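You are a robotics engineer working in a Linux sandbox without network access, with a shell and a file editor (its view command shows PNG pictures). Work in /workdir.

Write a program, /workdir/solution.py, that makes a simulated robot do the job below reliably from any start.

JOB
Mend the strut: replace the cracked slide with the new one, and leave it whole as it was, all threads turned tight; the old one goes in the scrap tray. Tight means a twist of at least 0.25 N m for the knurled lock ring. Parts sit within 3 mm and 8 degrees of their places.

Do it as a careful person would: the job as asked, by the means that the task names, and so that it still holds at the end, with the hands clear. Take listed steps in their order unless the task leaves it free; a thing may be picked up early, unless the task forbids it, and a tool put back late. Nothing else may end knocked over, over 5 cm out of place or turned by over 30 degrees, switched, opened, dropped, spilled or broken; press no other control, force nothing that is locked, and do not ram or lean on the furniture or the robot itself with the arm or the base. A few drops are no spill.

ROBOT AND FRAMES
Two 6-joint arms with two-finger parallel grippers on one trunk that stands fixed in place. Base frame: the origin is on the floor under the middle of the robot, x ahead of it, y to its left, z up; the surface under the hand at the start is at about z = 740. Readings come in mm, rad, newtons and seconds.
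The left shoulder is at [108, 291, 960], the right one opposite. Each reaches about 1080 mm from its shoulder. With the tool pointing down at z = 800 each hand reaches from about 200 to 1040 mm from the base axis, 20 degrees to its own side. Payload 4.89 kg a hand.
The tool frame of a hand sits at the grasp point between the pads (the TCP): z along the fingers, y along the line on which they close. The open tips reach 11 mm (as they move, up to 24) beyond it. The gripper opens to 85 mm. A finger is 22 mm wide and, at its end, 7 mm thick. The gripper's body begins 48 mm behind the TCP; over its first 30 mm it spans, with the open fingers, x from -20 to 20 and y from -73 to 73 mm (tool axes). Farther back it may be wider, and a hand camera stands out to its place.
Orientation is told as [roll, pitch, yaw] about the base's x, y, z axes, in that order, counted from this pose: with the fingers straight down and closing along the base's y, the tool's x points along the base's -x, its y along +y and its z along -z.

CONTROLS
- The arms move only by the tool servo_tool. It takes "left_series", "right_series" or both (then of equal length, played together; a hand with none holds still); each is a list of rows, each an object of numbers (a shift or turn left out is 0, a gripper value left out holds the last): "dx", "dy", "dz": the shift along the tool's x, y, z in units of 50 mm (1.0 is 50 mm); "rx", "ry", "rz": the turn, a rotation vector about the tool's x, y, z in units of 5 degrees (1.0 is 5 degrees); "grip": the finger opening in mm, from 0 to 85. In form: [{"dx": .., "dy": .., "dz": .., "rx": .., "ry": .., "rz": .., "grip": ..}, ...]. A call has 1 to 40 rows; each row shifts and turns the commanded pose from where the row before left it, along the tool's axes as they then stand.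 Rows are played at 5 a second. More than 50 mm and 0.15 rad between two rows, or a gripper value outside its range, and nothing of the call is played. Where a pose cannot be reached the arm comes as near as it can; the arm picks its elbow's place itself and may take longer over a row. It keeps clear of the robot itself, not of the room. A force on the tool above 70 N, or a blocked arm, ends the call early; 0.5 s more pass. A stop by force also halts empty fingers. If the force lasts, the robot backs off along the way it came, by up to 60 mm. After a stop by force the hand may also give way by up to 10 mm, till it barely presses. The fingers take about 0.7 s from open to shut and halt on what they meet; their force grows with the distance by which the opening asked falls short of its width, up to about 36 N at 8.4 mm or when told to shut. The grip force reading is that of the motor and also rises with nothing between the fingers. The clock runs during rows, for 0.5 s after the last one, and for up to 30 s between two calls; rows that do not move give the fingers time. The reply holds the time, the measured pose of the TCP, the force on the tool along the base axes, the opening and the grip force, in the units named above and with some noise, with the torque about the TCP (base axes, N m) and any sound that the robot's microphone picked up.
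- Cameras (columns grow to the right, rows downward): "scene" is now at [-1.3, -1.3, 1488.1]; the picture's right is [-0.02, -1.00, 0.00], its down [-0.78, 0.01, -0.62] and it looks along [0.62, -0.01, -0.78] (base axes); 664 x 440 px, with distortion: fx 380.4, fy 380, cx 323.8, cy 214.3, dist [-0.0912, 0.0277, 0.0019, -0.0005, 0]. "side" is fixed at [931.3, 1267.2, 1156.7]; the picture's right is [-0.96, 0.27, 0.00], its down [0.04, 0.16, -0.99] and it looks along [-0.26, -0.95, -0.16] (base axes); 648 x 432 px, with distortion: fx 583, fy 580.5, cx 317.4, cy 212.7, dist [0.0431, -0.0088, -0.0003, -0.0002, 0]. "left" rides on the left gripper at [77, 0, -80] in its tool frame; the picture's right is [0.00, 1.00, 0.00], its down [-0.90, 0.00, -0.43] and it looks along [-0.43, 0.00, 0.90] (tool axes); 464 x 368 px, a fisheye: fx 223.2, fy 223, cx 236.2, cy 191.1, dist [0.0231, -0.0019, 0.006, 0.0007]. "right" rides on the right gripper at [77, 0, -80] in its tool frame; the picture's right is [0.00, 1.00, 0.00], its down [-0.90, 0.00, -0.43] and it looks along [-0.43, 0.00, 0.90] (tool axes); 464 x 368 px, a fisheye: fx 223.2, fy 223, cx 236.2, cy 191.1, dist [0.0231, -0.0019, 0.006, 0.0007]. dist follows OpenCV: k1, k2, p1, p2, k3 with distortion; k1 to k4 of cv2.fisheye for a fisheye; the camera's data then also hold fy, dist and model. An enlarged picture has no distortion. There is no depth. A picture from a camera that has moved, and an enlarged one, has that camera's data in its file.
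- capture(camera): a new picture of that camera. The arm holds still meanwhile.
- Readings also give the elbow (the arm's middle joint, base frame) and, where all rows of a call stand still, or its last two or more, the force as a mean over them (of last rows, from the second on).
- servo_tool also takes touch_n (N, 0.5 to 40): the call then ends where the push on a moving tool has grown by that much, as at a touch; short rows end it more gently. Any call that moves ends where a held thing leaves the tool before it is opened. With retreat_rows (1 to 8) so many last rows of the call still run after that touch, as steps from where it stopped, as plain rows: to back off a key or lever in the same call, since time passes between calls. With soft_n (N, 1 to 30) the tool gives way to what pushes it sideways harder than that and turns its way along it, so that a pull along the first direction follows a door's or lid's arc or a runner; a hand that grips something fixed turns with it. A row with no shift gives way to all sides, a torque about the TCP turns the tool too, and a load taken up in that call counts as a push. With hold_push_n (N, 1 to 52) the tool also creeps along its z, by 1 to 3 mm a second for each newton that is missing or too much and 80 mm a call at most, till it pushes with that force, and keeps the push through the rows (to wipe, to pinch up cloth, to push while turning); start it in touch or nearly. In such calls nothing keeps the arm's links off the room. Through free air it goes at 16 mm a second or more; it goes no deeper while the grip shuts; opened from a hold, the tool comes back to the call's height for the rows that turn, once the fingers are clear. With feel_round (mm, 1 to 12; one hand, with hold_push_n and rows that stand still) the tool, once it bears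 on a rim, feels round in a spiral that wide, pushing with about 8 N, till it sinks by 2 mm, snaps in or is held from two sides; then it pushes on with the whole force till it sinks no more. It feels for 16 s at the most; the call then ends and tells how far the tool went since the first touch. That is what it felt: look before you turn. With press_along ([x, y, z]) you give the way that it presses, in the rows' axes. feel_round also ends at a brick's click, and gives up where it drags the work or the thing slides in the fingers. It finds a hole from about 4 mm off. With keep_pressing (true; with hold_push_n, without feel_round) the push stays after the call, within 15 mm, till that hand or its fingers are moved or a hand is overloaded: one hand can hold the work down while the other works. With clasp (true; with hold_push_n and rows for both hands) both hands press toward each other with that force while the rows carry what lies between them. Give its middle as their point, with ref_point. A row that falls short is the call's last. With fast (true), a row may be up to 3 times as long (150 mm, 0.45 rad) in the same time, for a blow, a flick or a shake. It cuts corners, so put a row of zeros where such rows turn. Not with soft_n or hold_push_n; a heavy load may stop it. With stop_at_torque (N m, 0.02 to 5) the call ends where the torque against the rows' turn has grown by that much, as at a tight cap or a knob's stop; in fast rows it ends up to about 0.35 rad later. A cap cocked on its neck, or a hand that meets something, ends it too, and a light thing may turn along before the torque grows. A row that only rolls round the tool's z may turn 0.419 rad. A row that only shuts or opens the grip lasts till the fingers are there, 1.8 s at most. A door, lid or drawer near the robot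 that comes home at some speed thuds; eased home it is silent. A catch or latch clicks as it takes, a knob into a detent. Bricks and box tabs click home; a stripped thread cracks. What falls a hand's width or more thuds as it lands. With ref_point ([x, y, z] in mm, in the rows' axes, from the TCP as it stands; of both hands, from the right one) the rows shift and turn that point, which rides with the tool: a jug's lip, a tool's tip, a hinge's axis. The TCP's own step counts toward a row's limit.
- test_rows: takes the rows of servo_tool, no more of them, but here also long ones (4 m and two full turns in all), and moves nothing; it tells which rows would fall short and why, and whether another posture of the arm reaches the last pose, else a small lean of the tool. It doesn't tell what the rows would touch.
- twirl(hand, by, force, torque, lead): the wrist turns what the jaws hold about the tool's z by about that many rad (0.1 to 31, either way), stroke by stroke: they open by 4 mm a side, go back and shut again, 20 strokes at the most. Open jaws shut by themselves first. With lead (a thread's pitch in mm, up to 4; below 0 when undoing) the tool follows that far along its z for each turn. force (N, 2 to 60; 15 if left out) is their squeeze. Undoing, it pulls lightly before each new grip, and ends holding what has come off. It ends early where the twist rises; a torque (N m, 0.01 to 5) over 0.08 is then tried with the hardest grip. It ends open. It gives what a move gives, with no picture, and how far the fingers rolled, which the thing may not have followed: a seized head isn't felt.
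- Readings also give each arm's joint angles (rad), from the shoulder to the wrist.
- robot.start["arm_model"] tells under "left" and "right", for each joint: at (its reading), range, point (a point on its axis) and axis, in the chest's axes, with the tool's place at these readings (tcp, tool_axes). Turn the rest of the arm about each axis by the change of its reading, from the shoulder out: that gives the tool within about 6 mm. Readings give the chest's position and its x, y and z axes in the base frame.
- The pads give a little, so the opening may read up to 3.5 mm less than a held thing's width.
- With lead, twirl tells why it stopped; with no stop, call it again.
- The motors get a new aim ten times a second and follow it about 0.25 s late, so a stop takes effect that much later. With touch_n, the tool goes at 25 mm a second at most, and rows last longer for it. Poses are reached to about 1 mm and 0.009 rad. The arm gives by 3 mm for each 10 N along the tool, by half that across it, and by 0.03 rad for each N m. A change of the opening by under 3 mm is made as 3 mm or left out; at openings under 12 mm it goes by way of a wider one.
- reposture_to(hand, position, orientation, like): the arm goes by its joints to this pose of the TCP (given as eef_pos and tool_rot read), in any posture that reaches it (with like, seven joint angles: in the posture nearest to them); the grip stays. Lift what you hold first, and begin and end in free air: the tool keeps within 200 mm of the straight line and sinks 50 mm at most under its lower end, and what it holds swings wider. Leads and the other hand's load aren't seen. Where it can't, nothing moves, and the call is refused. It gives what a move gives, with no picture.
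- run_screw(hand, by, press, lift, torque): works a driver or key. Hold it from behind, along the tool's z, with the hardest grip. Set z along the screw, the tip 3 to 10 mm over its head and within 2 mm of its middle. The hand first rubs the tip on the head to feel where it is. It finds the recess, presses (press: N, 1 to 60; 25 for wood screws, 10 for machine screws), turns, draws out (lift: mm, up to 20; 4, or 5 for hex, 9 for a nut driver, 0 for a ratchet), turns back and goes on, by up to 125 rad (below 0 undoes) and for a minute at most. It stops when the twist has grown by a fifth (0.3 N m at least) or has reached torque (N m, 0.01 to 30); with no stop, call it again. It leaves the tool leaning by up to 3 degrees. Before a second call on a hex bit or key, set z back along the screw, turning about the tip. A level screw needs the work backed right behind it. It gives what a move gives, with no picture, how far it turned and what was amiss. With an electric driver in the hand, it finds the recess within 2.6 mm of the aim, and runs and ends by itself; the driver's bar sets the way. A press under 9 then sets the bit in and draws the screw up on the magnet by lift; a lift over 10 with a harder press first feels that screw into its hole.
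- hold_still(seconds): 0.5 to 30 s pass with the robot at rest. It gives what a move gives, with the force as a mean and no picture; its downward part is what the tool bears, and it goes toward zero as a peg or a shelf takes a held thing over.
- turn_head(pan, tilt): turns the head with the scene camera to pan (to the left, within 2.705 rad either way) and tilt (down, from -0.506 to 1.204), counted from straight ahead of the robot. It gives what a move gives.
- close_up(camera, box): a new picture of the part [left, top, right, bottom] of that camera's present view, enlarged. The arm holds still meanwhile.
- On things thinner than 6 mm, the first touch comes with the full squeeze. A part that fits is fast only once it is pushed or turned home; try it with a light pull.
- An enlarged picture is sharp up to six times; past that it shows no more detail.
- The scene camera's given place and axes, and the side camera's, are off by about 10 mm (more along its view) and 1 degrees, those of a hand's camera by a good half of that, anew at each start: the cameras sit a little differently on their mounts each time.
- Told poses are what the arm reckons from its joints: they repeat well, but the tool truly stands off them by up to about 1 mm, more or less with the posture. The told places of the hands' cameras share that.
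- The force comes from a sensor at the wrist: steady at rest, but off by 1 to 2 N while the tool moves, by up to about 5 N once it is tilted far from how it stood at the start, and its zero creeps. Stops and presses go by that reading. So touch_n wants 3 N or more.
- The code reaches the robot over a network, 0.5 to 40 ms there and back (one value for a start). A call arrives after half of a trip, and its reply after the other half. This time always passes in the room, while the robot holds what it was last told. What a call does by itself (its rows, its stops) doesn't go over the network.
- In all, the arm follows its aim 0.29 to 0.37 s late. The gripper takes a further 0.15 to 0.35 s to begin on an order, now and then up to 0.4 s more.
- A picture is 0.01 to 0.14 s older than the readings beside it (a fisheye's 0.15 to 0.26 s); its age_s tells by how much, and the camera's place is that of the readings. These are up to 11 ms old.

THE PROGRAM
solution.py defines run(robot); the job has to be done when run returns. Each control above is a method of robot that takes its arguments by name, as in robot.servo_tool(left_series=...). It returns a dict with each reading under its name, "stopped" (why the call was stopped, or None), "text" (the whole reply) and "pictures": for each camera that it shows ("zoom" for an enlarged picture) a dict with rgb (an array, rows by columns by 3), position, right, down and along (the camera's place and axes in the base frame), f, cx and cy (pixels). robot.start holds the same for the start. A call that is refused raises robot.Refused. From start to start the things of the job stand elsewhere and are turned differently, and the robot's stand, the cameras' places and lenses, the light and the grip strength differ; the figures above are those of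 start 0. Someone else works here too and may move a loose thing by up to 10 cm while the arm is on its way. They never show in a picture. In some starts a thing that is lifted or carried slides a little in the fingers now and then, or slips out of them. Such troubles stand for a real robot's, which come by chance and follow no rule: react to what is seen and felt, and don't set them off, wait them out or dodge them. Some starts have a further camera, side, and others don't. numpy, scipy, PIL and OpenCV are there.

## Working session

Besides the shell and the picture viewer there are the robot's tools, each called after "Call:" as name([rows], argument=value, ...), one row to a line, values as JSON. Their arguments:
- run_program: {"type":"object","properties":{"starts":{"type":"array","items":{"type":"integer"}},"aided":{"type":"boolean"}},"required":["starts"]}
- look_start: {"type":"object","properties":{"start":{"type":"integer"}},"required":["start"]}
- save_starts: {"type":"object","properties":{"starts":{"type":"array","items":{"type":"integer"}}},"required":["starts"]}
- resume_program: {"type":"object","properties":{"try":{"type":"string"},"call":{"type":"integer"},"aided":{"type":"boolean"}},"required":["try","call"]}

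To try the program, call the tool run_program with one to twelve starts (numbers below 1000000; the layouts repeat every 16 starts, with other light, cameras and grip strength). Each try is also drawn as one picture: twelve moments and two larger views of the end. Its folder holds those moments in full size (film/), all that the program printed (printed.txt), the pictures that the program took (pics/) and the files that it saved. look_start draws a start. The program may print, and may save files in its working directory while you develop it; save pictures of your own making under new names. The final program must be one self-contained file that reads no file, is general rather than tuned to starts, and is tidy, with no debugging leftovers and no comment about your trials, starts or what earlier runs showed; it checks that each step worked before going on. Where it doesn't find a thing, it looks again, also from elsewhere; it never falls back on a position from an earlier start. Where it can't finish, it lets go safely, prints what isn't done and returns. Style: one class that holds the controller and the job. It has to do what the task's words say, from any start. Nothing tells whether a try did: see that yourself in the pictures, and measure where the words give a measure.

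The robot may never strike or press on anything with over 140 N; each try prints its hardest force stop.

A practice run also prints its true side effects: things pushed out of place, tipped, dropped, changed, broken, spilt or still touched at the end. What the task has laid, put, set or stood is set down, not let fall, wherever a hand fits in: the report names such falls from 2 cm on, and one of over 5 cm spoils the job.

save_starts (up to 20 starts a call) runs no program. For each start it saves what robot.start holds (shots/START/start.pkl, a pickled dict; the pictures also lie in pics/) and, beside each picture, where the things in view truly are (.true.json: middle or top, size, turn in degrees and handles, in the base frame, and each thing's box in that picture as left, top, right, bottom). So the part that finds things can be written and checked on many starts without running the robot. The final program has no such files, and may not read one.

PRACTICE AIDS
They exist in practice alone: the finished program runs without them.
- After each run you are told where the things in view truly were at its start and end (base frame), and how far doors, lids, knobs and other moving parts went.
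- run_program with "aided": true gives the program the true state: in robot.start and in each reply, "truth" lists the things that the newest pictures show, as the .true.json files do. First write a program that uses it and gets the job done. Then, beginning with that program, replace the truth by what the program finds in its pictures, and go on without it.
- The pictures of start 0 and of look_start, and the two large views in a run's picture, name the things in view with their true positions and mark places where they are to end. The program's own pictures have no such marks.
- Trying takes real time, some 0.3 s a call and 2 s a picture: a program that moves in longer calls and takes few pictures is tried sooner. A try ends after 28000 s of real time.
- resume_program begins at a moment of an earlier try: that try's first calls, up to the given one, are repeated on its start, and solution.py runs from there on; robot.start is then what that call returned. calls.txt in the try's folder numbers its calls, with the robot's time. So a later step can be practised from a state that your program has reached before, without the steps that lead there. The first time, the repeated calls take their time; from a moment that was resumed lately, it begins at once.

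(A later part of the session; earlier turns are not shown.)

```bash
cd /workdir && cat src/d_motion* src/e_survey*
```

```text
class Mender:
    """Drives one arm through the job."""

    def __init__(self, robot):
        self.robot = robot
        self.reading = robot.start
        self.hand = "left"
        self.aim = self.tool()
        self.settled = 1
        self.mount = np.eye(4)
        self.lens = None
        self.gain = None
        self.strut = None
        self.poses = {}
        self.held = None
        self.hold = np.eye(4)
        self.held_width = 0
        self.fast = set()
        self.doubted = set()
        self.force_zero = np.zeros(3)
        self.overview = []
        self.room = None
        self.bench = None

    # ------------------------------------------------------------ readings

    def read(self, name):
        return np.array(self.reading[f"{self.hand}_{name}"], float)

    def tool(self):
        pose = frame(self.read("eef_pos"), *np.degrees(self.read("tool_rot"))[::-1])
        return pose @ DOWN

    def width(self):
        return float(self.read("gripper_width"))

    def use(self, hand):
        self.hand, self.settled = hand, 1
        self.aim = self.tool()

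    # ------------------------------------------------------------ planning

    def side(self):
        return 1 if self.hand == "left" else -1

    def shoulder(self):
        return np.array(self.reading["chest position"]) + [60, self.side() * 420, 0]

    def posture(self, tool):
        return posture(tool, self.shoulder(), self.side())

    def things(self, *left_out):
        return [(SHAPES[name], pose) for name, pose in self.poses.items() if name not in (self.held, *left_out)]

    def clear(self, tool, width, margin, left_out=(), load=None, edge=FAR_EDGE):
        """Whether the arm reaches the pose, with the hand and its load (shape, pose in the hand) clear of all else."""
        arm = self.posture(tool)
        if arm is None or abs(arm[0]) > 2.98 or (arm[1][:, 2] - arm[1][:, 3]).min() < BENCH + 10:
            return False
        hand = gripper(round(width))
        balls = np.vstack([dots(hand, tool), *([dots(load[0], tool @ load[1], 200)] if load else [])])
        if balls[:, 2].min() < self.strut[2, 3] + min(margin, 10):
            return False
        if (apply(inv(self.strut), arm[1][:, :3])[:, 1] - arm[1][:, 3]).min() < edge:
            return False
        for body, pose in self.things(*left_out):
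            wide = 12 if body is SHAPES["leaflet"] else 0
            if min(gap(balls, body, pose) - wide, gap(arm[1], body, pose) - wide,
                   gap(dots(body, pose), hand, tool)) < margin:
                return False
        return True

    def way(self, start, goal, step=35, turn=0.12):
        """Poses along a straight way; the hand turns the way round that its last joint allows."""
        ends = []
        for tool in (start, goal):
            lean, spin = lean_and_spin(tool)
            arm = self.posture(tool)
            swing = np.arctan2(*(tool[:3, 3] - self.shoulder())[1::-1])
            near = swing - (arm[0] if arm else 0)
            ends.append(np.r_[tool[:3, 3], lean, near + (spin - near + np.pi) % (2 * np.pi) - np.pi])
        change = ends[1] - ends[0]
        count = int(max(norm(change[:3]) / step, norm(change[3:]) / turn)) + 1
        return [twist(p[:6]) @ frame(yaw=np.degrees(p[6])) @ DOWN for p in np.linspace(*ends, count + 1)[1:]]

    def route(self, goal):
        """Up, across and down again, as low as the things on the way allow; None if there is no such way."""
        load = (SHAPES[self.held], self.hold) if self.held else None

        def free(start, end, margin):
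            return all(self.clear(pose, self.width(), margin(pose[:3, 3]), load=load, edge=-np.inf)
                       for pose in self.way(start, end, 20))

        def across(place):
            return min(20 if load else 12, 0.3 * norm(place - self.aim[:3, 3]) - 3, 0.3 * norm(place - goal[:3, 3]) + 1)

        if not self.clear(goal, self.width(), 1, load=load):
            return None
        step, extras = goal[2, 3] - self.aim[2, 3], (0, 30, 60, 100, 150, 210, 280)
        level = [(max(step, 0) + extra, max(-step, 0) + extra) for extra in extras]
        for rises in level + sorted(product(extras, extras), key=sum):
            first, second = (frame(rise * UP) @ pose for rise, pose in zip(rises, (self.aim, goal)))
            legs = [(self.aim, first, lambda _: -3), (first, second, across), (second, goal, lambda _: 1)]
            legs = [leg for leg in legs if norm(untwist(inv(leg[0]) @ leg[1])) > 1e-3]
            if all(free(*leg) for leg in legs):
                return [pose for start, end, _ in legs for pose in self.way(start, end)]
        return None

    # ------------------------------------------------------------ moving

    def play(self, poses, grip=None, rest=2, **options):
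        """Leads the hand through the poses. Returns why it was stopped, or None."""
        poses = [*poses, *[poses[-1] if poses else self.aim] * rest]
        for first in range(0, len(poses), 40):
            batch = poses[first:first + 40]
            rows = [servo_row(before, pose, grip) for before, pose in zip([self.aim, *batch], batch)]
            self.reading = self.robot.servo_tool(**{self.hand + "_series": rows}, **options)
            self.aim = batch[-1]
            stopped = self.follow_aim("hold_push_n" in options)
            if "snap" in self.reading["text"]:
                self.fast.add("cap")
            if self.held and "left the tool" in str(stopped):
                raise RuntimeError(f"the {self.held} has left the fingers")
            if stopped:
                return stopped
        return None

    def follow_aim(self, crept):
        """Keeps track of the commanded pose, which the rows count from."""
        tool = self.tool()
        force = tool[:3, :3].T @ self.force()
        loaded = norm(force) > 6
        if loaded:
            tool = tool @ frame(-force * [0.15, 0.15, 0.3])
        error = untwist(inv(self.aim) @ tool)
        stopped = self.reading["stopped"]
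        if not stopped and not crept and (norm(error[:3]) > 5 or norm(error[3:]) > 0.06):
            stopped = "fell short"
        if stopped or crept:
            self.aim, self.settled = tool, 1
        elif not loaded:
            self.settled = min(self.settled + 1, 5)
            self.aim = self.aim @ twist(error / self.settled)
        return stopped

    def go(self, goal, step=35, turn=0.12, **options):
        return self.play(self.way(self.aim, goal, step, turn), **options)

    def spin(self, goal, step, **options):
        """Turns the hand about its own axis in steps of that many rad, and then settles at the goal."""
        way = self.way(self.aim, goal, turn=step)
        angles = np.cumsum([untwist(inv(a) @ b)[5] for a, b in zip([self.aim, *way], way)])
        return self.play([*[self.aim @ frame(yaw=np.degrees(angle)) for angle in angles], goal], rest=1, **options)

    def shift(self, by, step=35, **options):
        return self.go(frame(by) @ self.aim, step, **options)

    def grip(self, width):
        return self.play([], grip=width, rest=1)

    def travel(self, goal):
        poses = self.route(goal)
        stopped = "there is no free way" if poses is None else self.play(poses)
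        if stopped:
            raise RuntimeError(stopped)

    def force(self):
        return self.read("ft_force") - self.force_zero

    def ease(self, goal, force, step):
        """Goes straight to the goal until the hand meets that force. Returns by how much it is short of the goal."""
        way = goal[:3, 3] - self.aim[:3, 3]
        if self.go(goal, step, touch_n=force, rest=1):
            self.play([])
            self.check_grip()
        return (goal - self.tool())[:3, 3] @ way / max(norm(way), 1e-6)

    def eased_off(self, goal, way):
        """The goal, shifted across the way by as much as the hand is being pushed aside."""
        force, way = self.force(), way / norm(way)
        return frame(np.clip(0.15 * (force - way * (force @ way)), -1.5, 1.5)) @ goal

    def feed(self, by, forces, step, slack):
        """Shifts the hand with these forces in turn, yielding sideways. Returns whether it got within slack of the end."""
        goal = frame(by) @ self.aim
        for force in forces:
            if self.ease(goal, force, step) < slack:
                return True
            goal = self.eased_off(goal, by)
        return False

    def check_grip(self):
        if self.held and self.width() < self.held_width - 5:
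            raise RuntimeError(f"the {self.held} has left the fingers")

    # ------------------------------------------------------------ looking

    def view(self, picture):
        pose = camera_pose(picture) @ self.mount
        hand = [(gripper(round(self.width())), self.tool())]
        if self.gain is None:
            self.gain = balance(picture["rgb"])
        return dict(picture, pose=pose, hand=hand, gain=self.gain, edges=edge_maps(picture["rgb"]))

    def glance(self):
        picture = self.robot.capture(camera=self.hand)["pictures"][self.hand]
        self.lens = dict(picture, pose=inv(self.tool()) @ camera_pose(picture))
        return self.view(picture)

    def eye(self, tool):
        return tool @ self.lens["pose"] @ self.mount

    def zoom(self, point, size):
        """An enlarged picture of about size mm round a point."""
        seen = apply(inv(self.eye(self.tool())), point)
        half = np.clip(self.lens["f"] * np.arctan2(size / 2, norm(seen)), 32, 150)
        limit = np.array(self.lens["rgb"].shape[1::-1])
        middle = np.clip(project(self.lens, seen), half, limit - half)
        corners = np.r_[middle - half, middle + half].astype(int).tolist()
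        return self.view(self.robot.close_up(camera=self.hand, box=corners)["pictures"]["zoom"])

    def viewpoint(self, point, distance, yaw, pitch=0, roll=0):
        """The tool's pose that has the point before its camera, in the clear part of the picture."""
        tool = frame(yaw=yaw, pitch=pitch, roll=roll) @ DOWN
        tool[:3, 3] = point - apply(self.eye(tool), distance * np.array([0, -0.2, 0.98]))
        return tool

    def look_at(self, point, distance, yaw, size=None, pitch=0):
        """A picture of the point from above, leaning toward the robot if it has to; None if the arm can't get there."""
        tool = self.viewpoint(point, distance, yaw, pitch)
        x, y = (point - self.shoulder())[:2]
        for lean in (0, 12, 24, 36):
            poses = self.route(turned(tool, point, np.array([y, -x, 0]) / np.hypot(x, y), lean))
            if poses is not None and not self.play(poses):
                return self.zoom(point, size) if size else self.glance()
        return None

    # ------------------------------------------------------------ getting to know the bench

    def at(self, *point):
        return apply(self.strut, point)

    def heading(self):
        return yaw_of(self.strut)

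    def park_arm(self, hand):
        """Draws an arm back and aside, as far as it stays on the robot's side of the bench."""
        self.use(hand)
        for y in range(275 if self.strut is None else 450, 150, -25):
            place = (345, self.side() * y, 1250)
            if self.strut is None or apply(inv(self.strut), place)[1] > FAR_EDGE + 150:
                break
        self.go(frame(place) @ DOWN, grip=85)

    def find_strut(self):
        """Finds the strut and the leaflet with the head's camera, and chooses the arm."""
        picture = self.robot.start["pictures"]["scene"]
        for pan, tilt in ((0, 0.85), (0.45, 0.8), (-0.45, 0.8), (0, 0.6), (None, None)):
            views = [dict(picture, pose=camera_pose(picture), hand=[], gain=balance(picture["rgb"]))]
            score, pose = sweep(views, PATTERNS["stand"], (700, 0, BENCH), 700, range(0, 360, 5))[0]
            if score > 0.55:
                break
            if pan is None:
                raise RuntimeError("the strut is not in sight")
            self.park_arm("left")
            self.park_arm("right")
            self.robot.turn_head(pan=pan, tilt=tilt)
            picture = self.robot.capture(camera="scene")["pictures"]["scene"]
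        self.strut = self.poses["stand"] = pose
        self.poses["leaflet"] = sweep(views, PATTERNS["leaflet"], pose[:3, 3], 500, range(0, 360, 4))[0][1]
        idle, busy = ("right", "left") if pose[1, 3] > 0 else ("left", "right")
        self.park_arm(idle)
        self.use(busy)
        self.glance()
        self.gain = None

    def fit_strut(self, views, slack):
        """Refines the strut's pose together with the camera's place on its mount."""
        self.strut, mount = refine(views, WHOLE, self.strut, [], [10, 10, 0.7, 0.001, 0.001, 0.05], self.strut, slack,
                                   np.array([6, 6, 6, 0.012, 0.012, 0.012]))
        self.remount(views, mount)
        self.poses.update({name: self.seat(name) for name in ["stand", *STACK]})
        self.poses["pin"] = self.seat("pin") @ SAG

    def remount(self, views, correction):
        self.mount = self.mount @ correction
        for view in views:
            view["pose"] = view["pose"] @ correction

    def seat(self, name):
        return self.strut @ frame(SEATS[name])

    def survey(self):
        """Measures the strut, calibrates the hand's camera on it, and maps the bench round it."""
        views = [self.look_at(self.at(90, 0, 50), 400, self.heading() + turn) for turn in (90, 0, -90, 180)]
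        views = [view for view in views if view]
        if len(views) < 2:
            raise RuntimeError("the arm can't get over the strut")
        rows, seen = [], []
        for view in views:
            _, pose = sweep([view], PATTERNS["stand"], self.at(0, 0, 0), 70, self.heading() + np.arange(-24, 25, 2), cell=2)[0]
            pose, _ = refine([view], WHOLE, pose, [], [5, 5, 5, 0.01, 0.01, 0.05], pose, 4)
            rows.append(np.c_[np.eye(2), -view["pose"][:2, :2]])
            seen.append(pose)
        solution = np.linalg.lstsq(np.vstack(rows), np.concatenate([pose[:2, 3] for pose in seen]), rcond=None)[0]
        self.strut = frame((*solution[:2], BENCH), yaw_of(np.mean(seen, axis=0)))
        self.remount(views, frame((*solution[2:], 0)))
        self.fit_strut(views, 5)
        wide = [self.look_at(self.at(u, 40, 0), 450, self.heading() + turn) for u, turn in ((380, 0), (-200, -90))]
        wide = views + [view for view in wide if view]
        self.find_furniture("leaflet", wide)
        self.find_furniture("tray", wide)
        near = [self.look_at(self.at(*point), distance, self.heading() + turn, size, pitch)
                for point, distance, turn, size, pitch in (((200, 0, 50), 220, -90, 170, 0), ((10, 0, 90), 230, -90, 200, -20),
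                                                           ((10, 0, 90), 230, 0, 200, -5), ((20, 0, 90), 240, 90, 200, 15))]
        near = [view for view in near if view]
        before = self.mount
        self.fit_strut(views + near, 2)
        for view in wide[len(views):]:
            view["pose"] = view["pose"] @ inv(before) @ self.mount
        if edge_scores(near, WHOLE, self.strut, [], STILL, 0.5)[0] < 0.25:
            raise RuntimeError("the strut does not look as expected")
        self.overview = wide
        self.map_mat()

    def find_furniture(self, name, views):
        score, pose = sweep(views, PATTERNS[name], self.at(0, -50, 0), 450, range(0, 360, 3), cell=4)[0]
        if score > 0.5:
            self.poses[name], _ = refine(views, SHAPES[name], pose, self.things(name), [5, 5, 0, 0, 0, 0.05], pose, 4)
        return score > 0.5

    def map_mat(self):
        """Maps the bench's top, and for each place on it how far the bare mat reaches from there."""
        grid = apply(self.strut, plane_grid((0, 0, 0), MAP, CELL))
        bare = np.nan_to_num(colour_at(self.overview, "mat", grid)).max(0) > 0.6
        bare = np.pad(bare[1:-1, 1:-1], 1).astype(np.uint8)
        self.room = CELL * cv2.distanceTransform(bare, cv2.DIST_L2, 5)
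        rim = max(cv2.findContours(bare, cv2.RETR_EXTERNAL, cv2.CHAIN_APPROX_SIMPLE)[0], key=cv2.contourArea)
        self.bench = cv2.erode(cv2.fillConvexPoly(np.zeros_like(bare), cv2.convexHull(rim), 1), np.ones((9, 9)))
```

```bash
cd /workdir && cat src/f_parts*
```

```text
    # ------------------------------------------------------------ finding parts

    def middle(self, name):
        return apply(self.poses[name], PARTS[name].middle)

    def on_post(self, name):
        offset = apply(inv(self.strut), self.poses[name][:3, 3])
        return name not in ("tube", "pin") and norm(offset[:2]) < 4 and offset[2] > 45

    def on_strut(self, name):
        return name in self.poses and (self.on_post(name) or norm((self.poses[name] - self.seat(name))[:3, 3]) < 24)

    def match(self, name, views, guesses, shifts, anchor, axes, spread, slack=1.5):
        """The best (score, pose) of a part near the shifted guesses. spread counts along the axes, at the anchor."""
        body, others = SHAPES[name], self.things(name)
        colour = None if name == "tube" else PARTS[name].colour
        if self.held not in (None, name):
            others.append((SHAPES[self.held], self.tool() @ self.hold))
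        rough, fine = [], []
        for guess in guesses:
            scores = edge_scores(views, body, guess, others, shifts, slack, colour)
            rough.append((scores.max(), frame(shifts[scores.argmax()]) @ guess))
        for _, pose in sorted(rough, key=lambda item: -item[0])[:3]:
            pivot = (frame(yaw=yaw_of(pose)) if axes is None else axes).copy()
            pivot[:3, 3] = apply(pose, anchor)
            pose, _ = refine(views, body, pose, others, spread, pivot, slack)
            fine.append((edge_scores(views, body, pose, others, STILL, 0.4, colour)[0], pose))
        return best(fine)

    def match_on_post(self, name, views, pose, yaws, rises):
        """The best (score, pose) of a part on the post: so much higher than the pose, or right on its seat."""
        spread = np.array([0.3, 0.3, 2, 0.004, 0.004, 0 if name in ROUND else 0.1])
        guesses = [pose @ frame(yaw=yaw) for yaw in ([0] if name in ROUND else yaws)]
        score, pose = self.match(name, views, guesses, np.outer(rises, UP), (0, 0, 0), None, spread, 1)
        rise = (pose - self.seat(name))[2, 3]
        if abs(rise) < 3.5:
            seated = self.match(name, views, [frame(-rise * UP) @ pose], STILL, (0, 0, 0), None, spread * [1, 1, 0.1, 1, 1, 1], 1)
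            return best([seated, (score - 0.08, pose)])
        return score, pose

    def match_seated(self, name, views):
        """The (score, pose) of the tube or the pin within the play that it has in its place."""
        guesses = [self.seat(name), self.seat(name) @ SAG][:1 + (name == "pin")]
        return self.match(name, views, guesses, STILL, (0, 0, 0), None, [0.6, 0.6, 0.4, 0.02, 0.005, 0.01], 1)

    def match_loose(self, name, views, pose, yaws, reach, tilt=0.015):
        middle = PARTS[name].middle
        guesses = [turned(pose, apply(pose, middle), UP, yaw) for yaw in ([0] if name in ROUND and pose[2, 2] > 0.9 else yaws)]
        shifts = plane_grid((0, 0, 0), reach, max(1.5, reach / 10)).reshape(-1, 3)
        spread = [3, 3, 40 * tilt, tilt, tilt, 0 if len(guesses) == 1 and name in ROUND else 0.1]
        score, pose = self.match(name, views, guesses, shifts, middle, None, spread, max(1.5, reach / 12))
        raised = pose[2, 3] > self.strut[2, 3] + 40
        if name != "tube" or raised and score > SURE:
            return score, pose
        guesses = [pose @ frame(roll=roll) for roll in range(-90, 90, 8)]
        guesses = [guess if guess[2, 2] > 0 else guess @ frame(roll=180) for guess in guesses]
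        shifts = box((-1.5, 0, 1.5), np.arange(-20, 20.5), range(-8, 21, 2) if raised else [0]) @ frame(yaw=yaw_of(pose))[:3, :3].T
        return best([(score - 0.05, pose), self.match(name, views, guesses, shifts, (20, 0, 0), None,
                                                      [2, 2, 0.5 + raised, 0.1, 0.005 + 0.05 * raised, 0.03], 0.8)])

    def sight(self, name, views):
        """Measures a part where it is thought to be. Returns whether it was there, up to the last picture."""
        pose, step = self.poses[name], 400 / PARTS[name].size
        if self.on_post(name):
            pose = frame(self.at(0, 0, 0) * [1, 1, 0] + UP * pose[2, 3], yaw_of(pose))
            score, pose = self.match_on_post(name, views, pose, np.arange(-4, 5) * step, np.arange(-6, 6.5))
        else:
            score, pose = self.match_loose(name, views, pose, np.arange(-3, 4) * step, 12)
            if self.on_strut(name):
                score, pose = best([self.match_seated(name, views), (score - 0.06, pose)])
        last = edge_scores(views[-1:], SHAPES[name], pose, self.things(name), STILL, 0.4)[0]
        self.report("last", score, last)
        there = score > FOUND and last > 0.6 * score
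        if there:
            self.poses[name] = pose
        return there

    def close_look(self, name):
        focus, size = close_range(name)
        return self.zoom(apply(self.poses[name], focus), size + 15)

    def close_views(self, point, size, turns=(0, -90, 90, 180)):
        """Two enlarged pictures of a place, from different sides."""
        views = []
        for turn in turns:
            view = self.look_at(point, 130 + 0.7 * size, self.heading() + turn, size) if len(views) < 2 else None
            views += [view] if view else []
        return views

    def hunt(self, name, near):
        """Looks for a part that isn't where it was: on the strut, round a place, and then all over the mat."""
        self.poses.pop(name, None)
        if norm((near - self.seat(name)[:3, 3])[:2]) < 60 and self.found_seated(name):
            return
        tried = []
        for spots in ([near] * 2, [self.at(u, 30, 0) for u in (-200, -200, 100, 100, 400, 400)]):
            views = [self.look_at(np.r_[spot[:2], BENCH], 400, self.heading() - 90 * (k % 2)) for k, spot in enumerate(spots)]
            if self.found_loose(name, [view for view in views if view], near, tried):
                return
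        if not self.found_seated(name):
            raise RuntimeError(f"the {name} can't be found")

    def found_seated(self, name):
        seat, part = self.seat(name), PARTS[name]
        if not all(self.on_strut(other) for other in self.below(name)):
            return False
        views = self.close_views(apply(seat, part.middle) + 10 * UP, part.size + 40)
        if name in ("tube", "pin"):
            score, pose = best(self.match_loose(name, views, frame(rise * UP) @ seat, [0], 20, 0.05) for rise in (0, 8, 16))
            score, pose = best([self.match_seated(name, views), (score - 0.06, pose)])
        else:
            score, pose = self.match_on_post(name, views, seat, range(0, 360, 6), np.arange(-2, 30))
        if score > FOUND:
            self.poses[name] = pose
        return score > FOUND

    def blobs(self, name, views, near):
        """Poses of the patches on the bench that no known thing accounts for and that may be the part, the likeliest first."""
        part, grid = PARTS[name], apply(self.strut, plane_grid((0, 0, 10), MAP, CELL))
        known = [(UPRIGHTS, self.strut), *self.things("stand", "tray")]
        board = within(SHAPES["stand"], self.strut, grid, 6)
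        ground = np.maximum(colour_at(views, "ground", grid, known), board * colour_at(views, "wood", grid, known))
        strange = cv2.morphologyEx((np.fmax.reduce(ground) < 0.5) * self.bench, cv2.MORPH_OPEN, np.ones((3, 3)))
        strange = cv2.morphologyEx(strange, cv2.MORPH_CLOSE, np.ones((7, 7)))
        colour, found = seen_mean(colour_at(views, part.colour, grid, known)), []
        for rim in cv2.findContours(strange, cv2.RETR_EXTERNAL, cv2.CHAIN_APPROX_NONE)[0]:
            (col, row), sides, angle = cv2.minAreaRect(rim)
            if CELL * min(sides) > 7 and 0.22 < CELL * max(sides) / part.size < 1.15:
                pose = frame(grid[round(row), round(col)] - 10 * UP, self.heading() - angle + 90 * (sides[0] > sides[1]))
                share = colour[cv2.fillPoly(np.zeros_like(strange), [rim], 1) > 0].mean()
                found.append((min(share, 0.4) - norm((pose[:3, 3] - near)[:2]) / 1000, pose))
        return [pose for _, pose in sorted(found, key=lambda item: -item[0])]

    def found_loose(self, name, views, near, tried):
        """Takes a close look at what may be the part in the views. Returns whether it is among them."""
        matches = [(FOUND + 0.05, None)]
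        for spot in self.blobs(name, views, near)[:4] if views else []:
            if best(matches)[0] < SURE and all(norm(spot[:3, 3] - other) > 25 for other in tried):
                tried.append(spot[:3, 3])
                matches.append(self.match_lying(name, self.close_views(spot[:3, 3] + 15 * UP, PARTS[name].size + 50), spot))
        _, pose = best(matches)
        if pose is not None:
            self.poses[name] = pose
        return pose is not None

    def match_lying(self, name, views, spot):
        """The best (score, pose) of a part that lies near the spot in any way."""
        part, spot = PARTS[name], frame(self.floor_at(spot[:3, 3]) * UP) @ spot
        yaws, reach = (np.arange(-8, 9, 2), 36) if name == "tube" else (np.arange(0, 180, 600 / part.size), 21)
        matches = [self.match_loose(name, views, spot @ frame(yaw=yaw) @ resting(name, rest), yaws, reach, 0.04)
                   for rest in part.rests[:1 if name == "tube" else None] for yaw in (0, 180)]
        return max(matches, key=lambda match: match[0] + 0.04 * match[1][2, 2])

    def floor_at(self, point):
        """How high above the mat a thing rests there."""
        return max(SHAPES[name].solids[0].corners[:, 2].max() * within(SHAPES[name], self.poses[name], point)
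                   for name in ("stand", "tray") if name in self.poses)

    def below(self, name):
        """The parts that have to be on the strut before this one."""
        slide = "old slide" if self.on_strut("old slide") else "new slide"
        return [] if "slide" in name else [slide, *STACK[1:STACK.index(name)]]

    def look_in_hand(self):
        """Measures how the part sits between the fingers. Returns the picture."""
        name, tool = self.held, self.tool()
        pose, anchor = tool @ self.hold, apply(inv(self.hold), (0, 0, 15))
        focus, size = close_range(name)
        views = [self.zoom(apply(pose, focus), size)]
        axes, rolls, spread = tool.copy(), [0], np.array([0.6, 0.4, 0.4, 0.004, 0.008, 0.006])
        if name in LENGTHWISE:
            along = pose[:3, LENGTHWISE[name]]
            axes[:3, :3] = Rotation.align_vectors([along, tool[:3, 1]], np.eye(3)[:2])[0].as_matrix()
            anchor = anchor * np.eye(3)[LENGTHWISE[name]]
            rolls, spread[3:5] = range(-18, 19, 6), (0.06, 0.02)
        pinched = apply(pose, anchor)
        guesses = [turned(pose, pinched, axes[:3, 0], roll) for roll in rolls]
        kept, pose = self.match(name, views, guesses, STILL, anchor, axes, spread, 1)
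        guesses = [turned(pose, pinched, tool[:3, 1], pitch) for pitch in range(-30, 31, 5)]
        shifts = box(np.arange(-18, 19, 1.5), [0], np.arange(-27, 22, 1.5)) @ tool[:3, :3].T
        slid, other = self.match(name, views, guesses, shifts, anchor, axes, np.maximum(spread, [3, 0, 3, 0, 0.1, 0]))
        self.report(kept, pose, slid, other)
        if max(kept, slid) < FOUND:
            raise RuntimeError(f"the {name} is not seen where it should be in the hand")
        hold = inv(tool) @ (other if slid > kept + (0.04 if name == "tube" else 0.07) else pose)
        if name == "pin":
            hold = hold @ frame(pitch=np.degrees(untwist(inv(hold) @ self.hold)[4]))
        elif name != "tube":
            hold[1, 3] -= apply(hold, anchor)[1]
        self.hold = hold
        return views

    def report(self, *args):
        pass

    # ------------------------------------------------------------ taking and setting down

    def approachable(self, name, tool, width):
        return (lowest(gripper(round(width)), tool) > self.strut[2, 3] + 0.3
                and all(self.clear(frame(rise * UP) @ tool, width + GAPE, 0.5, [name]) for rise in (0, 20, 40, HOVER)))

    def ranked(self, options, *poses):
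        """The grasps that come from above at all these poses, those that suit them best first."""
        def cost(item):
            k, grasp = item
            return k / len(options) + sum(np.hypot(lean / 40, slant / 10) for lean, slant in tilts[k])

        tilts = [[(angle_between(tool[:3, 2], -UP), abs(angle_between(tool[:3, 1], UP) - 90))
                  for tool in (pose @ grasp.pose for pose in poses)] for grasp in options]
        usable = [(k, grasp) for k, grasp in enumerate(options) if all(lean < LEAN + 27 for lean, _ in tilts[k])]
        return [grasp for _, grasp in sorted(usable, key=cost)]

    def grasp_for(self, name, *poses):
        """A grasp for fitting the part that suits it at all these poses; or None."""
        for grasp in self.ranked(PARTS[name].fitting, poses[-1]):
            if all(self.approachable(name, pose @ grasp.pose, grasp.width) for pose in poses):
                return grasp
        return None

    def fitting_poses(self, name):
        """The poses that decide in which grasp a part can be fitted."""
        before = [entry(self.seat("new slide"), -8, 0, skew) for skew in (SKEW, -SKEW) if name == "tube"]
        return [*before, self.seat(name)]

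    def free_spots(self, name, rest):
        """Yields poses on the bare mat from which the part and all others can be taken again, the handiest first."""
        lying, spot = resting(name, rest), np.r_[PARTS[name].spot, 0]
        feet = dots(SHAPES[name], lying, 60)[:, :3]
        obstacles = [(body, pose, 16) for body, pose in self.things(name)]
        for other in set(MENDED) & set(self.poses) - {name}:
            grasp = None if self.on_strut(other) else self.grasp_for(other, self.poses[other], *self.fitting_poses(other))
            if grasp:
                obstacles.append((gripper(round(grasp.width + GAPE)), self.poses[other] @ grasp.pose, 8))
        options = product(plane_grid(spot, 440, 20).reshape(-1, 3), around(45))
        for place, yaw in sorted(options, key=lambda o: norm(o[0] - spot) + abs(o[1]) / 2.5 + 2 * max(o[0][1] - 160, 0)):
            cells = (np.clip(apply(frame(place, yaw), feet)[:, :2], -MAP, MAP) / CELL + MAP / CELL).round().astype(int)
            if self.room[cells[:, 0], cells[:, 1]].min() >= 20:
                pose = self.strut @ frame(place, yaw) @ lying
                if (all(gap(dots(SHAPES[name], pose, 60), body, where) > margin for body, where, margin in obstacles)
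                        and (rest != PARTS[name].rests[0] or self.grasp_for(name, pose))):
                    yield pose

    def take(self, name, grasp):
        """Takes the part after a last look from above it; returns False if that shows that the grasp won't do."""
        part, planned = PARTS[name], self.poses[name]
        hover = frame(HOVER * UP) @ planned @ grasp.pose
        self.grip(min(grasp.width + GAPE, 85))
        self.travel(self.beside(hover))
        views = [self.close_look(name)]
        self.travel(hover)
        views.append(self.close_look(name))
        if not self.sight(name, views):
            self.hunt(name, apply(planned, part.middle))
        change = untwist(inv(planned) @ self.poses[name])
        tool = self.poses[name] @ grasp.pose
        if norm(change[:3]) > 8 or norm(change[3:]) > 0.45 or not self.approachable(name, tool, grasp.width):
            return False
        self.force_zero = self.read("ft_force")
        self.go(frame(35 * UP) @ tool, 15, rest=0)
        if self.ease(tool, 6, 5) > 2:
            raise RuntimeError(f"something is in the way at the {name}")
        self.play([])
        self.hold = inv(self.tool()) @ self.poses[name]
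        self.grip(0)
        if not -4 < self.width() - grasp.width < 2.5:
            raise RuntimeError(f"the fingers have missed the {name}")
        self.held, self.held_width = name, self.width()
        self.hold[1, 3] -= (self.hold @ grasp.pose)[1, 3]
        return True

    def beside(self, tool):
        options = [frame(rise * UP) @ tool @ frame((0, y, 0)) for rise in (15, 60) for y in (-60, 60)]
        return next((pose for pose in options if self.clear(pose, self.width(), 12)), tool)

    def stage(self, tool):
        """Where a part that the hand holds over the post gets down to the mat by the shortest way; or None."""
        height = lowest(SHAPES[self.held], tool @ self.hold) - self.strut[2, 3]
        for reach, bearing in product((65, 85, 105), BEARINGS) if height > 120 else ():
            aside = (self.strut @ frame(yaw=bearing))[:3, 0] * reach
            column = [frame(aside - drop * UP) @ tool for drop in np.linspace(height - 42, 0, 8)]
            if all(self.clear(pose, self.width(), 7, load=(SHAPES[self.held], self.hold)) for pose in column):
                return column[0]
        return None

    def bring(self, pose):
        """Carries the held part to a pose, keeping it low, and measures how it sits in the hand. Returns that picture."""
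        goal = pose @ inv(self.hold)
        stages = [self.stage(self.aim), self.stage(goal)] if norm((goal - self.aim)[:2, 3]) > 80 else []
        for stop in [*[stage for stage in stages if stage is not None], goal]:
            self.travel(stop)
            self.check_grip()
        views = self.look_in_hand()
        self.force_zero = self.read("ft_force")
        return views

    def lower(self, pose, force=3):
        """Lowers the held part till it rests. Returns how far above the pose that is."""
        tool = pose @ inv(self.hold)
        if self.ease(frame(6 * UP) @ tool, 2 * force, 5) < 2:
            self.ease(frame(-4 * UP) @ tool, force, 1)
        return self.tool()[2, 3] - tool[2, 3]

    def release(self):
        """Lets go of the part and draws back. The tube first comes to rest between the barely opened fingers."""
        if self.held:
            self.poses[self.held] = self.tool() @ self.hold
        name, self.held, width = self.held, None, self.width()
        if name == "tube":
            self.play([], grip=width + 4, rest=5)
        self.grip(min(width + GAPE, 85))
        self.shift(HOVER * UP, 15)

    def set_down(self, goals):
        """Sets the held part down at the first of the poses that suits the hand and proves to be free."""
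        name, taken = self.held, []

        def tool_for(goal):
            tool = placing(name, goal, self.hold, self.width())
            return tool if self.approachable(name, tool, self.width()) else None

        for goal in goals:
            if len(taken) == 4:
                break
            for slack in (3, 8):
                if any(norm((goal - other)[:3, 3]) < 50 for other in taken) or tool_for(goal) is None:
                    break
                self.bring(frame(35 * UP) @ tool_for(goal) @ self.hold)
                tool = tool_for(goal)
                if tool is not None:
                    self.go(frame(30 * UP) @ tool, 10, rest=1)
                    if self.lower(tool @ self.hold) < slack:
                        self.release()
                        if name != "tube":
                            self.poses[name] = goal
                        return
                    self.go(frame(40 * UP) @ tool, 10)
            else:
                taken.append(goal)
        raise RuntimeError(f"there is no place to set the {name} down")

    def park(self):
        self.set_down(self.free_spots(self.held, PARTS[self.held].rests[0]))

    def roll_tube(self, way):
        """Rolls the tube a little to its left (1) or right (-1) under the shut fingertips. Returns False if there is no room."""
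        pose = self.poses["tube"]
        across = frame(yaw=yaw_of(pose))[:3, 1] * 13 * way
        ahead = dots(SHAPES["tube"], frame(across + 2 * UP) @ pose)
        if any(gap(ahead, *thing) < 0 for thing in self.things("tube")):
            return False
        for x, yaw in product((70, 33, 110), (90, -90, 0, 180)):
            top = apply(pose, (x, 0, 0)) + ((13.8 if x < 50 else 11) + finger_reach(0)) * UP - across / 3
            tool = frame(top, yaw_of(pose) + yaw) @ DOWN
            if all(self.clear(frame(by) @ tool, 0, 2, ["tube"]) for by in (HOVER * UP, 0 * UP, across)):
                self.grip(0)
                self.travel(frame(20 * UP) @ tool)
                self.force_zero = self.read("ft_force")
                self.ease(frame(-4 * UP) @ tool, 3, 1.5)
                self.play([], rest=3, hold_push_n=6)
                self.shift(across, 1.2, hold_push_n=6)
                self.shift(30 * UP, 3)
                self.grip(50)
                self.poses["tube"] = frame(across / 2) @ pose @ frame(roll=-30 * way)
                self.review(["tube"])
                return True
        return False

    def move(self, name):
        """Takes a part in any grasp and sets it down on a free spot, the right way up or nearer to that.

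        Returns False if the fingers can't get at it.
        """
        part, pose = PARTS[name], self.poses[name]
        present = np.argmax([resting(name, rest)[2, :3] @ pose[2, :3] for rest in part.rests])
        for rest in part.rests[:present + 1]:
            spots = list(islice(self.free_spots(name, rest), 80))
            for grasp in self.ranked(part.loose, pose, *[resting(name, rest)] * (name != "tube")):
                tool, hold = pose @ grasp.pose, inv(grasp.pose)
                if (self.approachable(name, tool, grasp.width)
                        and gap(dots(SHAPES[name], pose), gripper(round(grasp.width + GAPE)), tool) > 2
                        and any(self.approachable(name, placing(name, spot, hold, grasp.width), grasp.width) for spot in spots)):
                    if self.take(name, grasp):
                        self.shift(35 * UP, 10)
                        self.set_down(spots)
                    return True
        return False

    def rearrange(self, name):
        """Does something about a part that lies awkwardly: rolls it, moves it, or moves a neighbour away."""
        pose = self.poses[name]
        rolls = name == "tube" and self.middle(name)[2] < self.strut[2, 3] + 17
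        if rolls and abs(pose[2, 1]) > 0.4 and self.roll_tube(np.sign(pose[2, 1] * pose[2, 2])) or self.move(name):
            return
        if rolls and (self.roll_tube(1) or self.roll_tube(-1)):
            return
        gaps = {other: gap(dots(SHAPES[name], pose), SHAPES[other], self.poses[other])
                for other in PARTS if other in self.poses and other != name and not self.on_strut(other)}
        if not any(self.move(other) for other in sorted(gaps, key=gaps.get) if gaps[other] < 30):
            raise RuntimeError(f"the {name} lies where the fingers can't take it")
```

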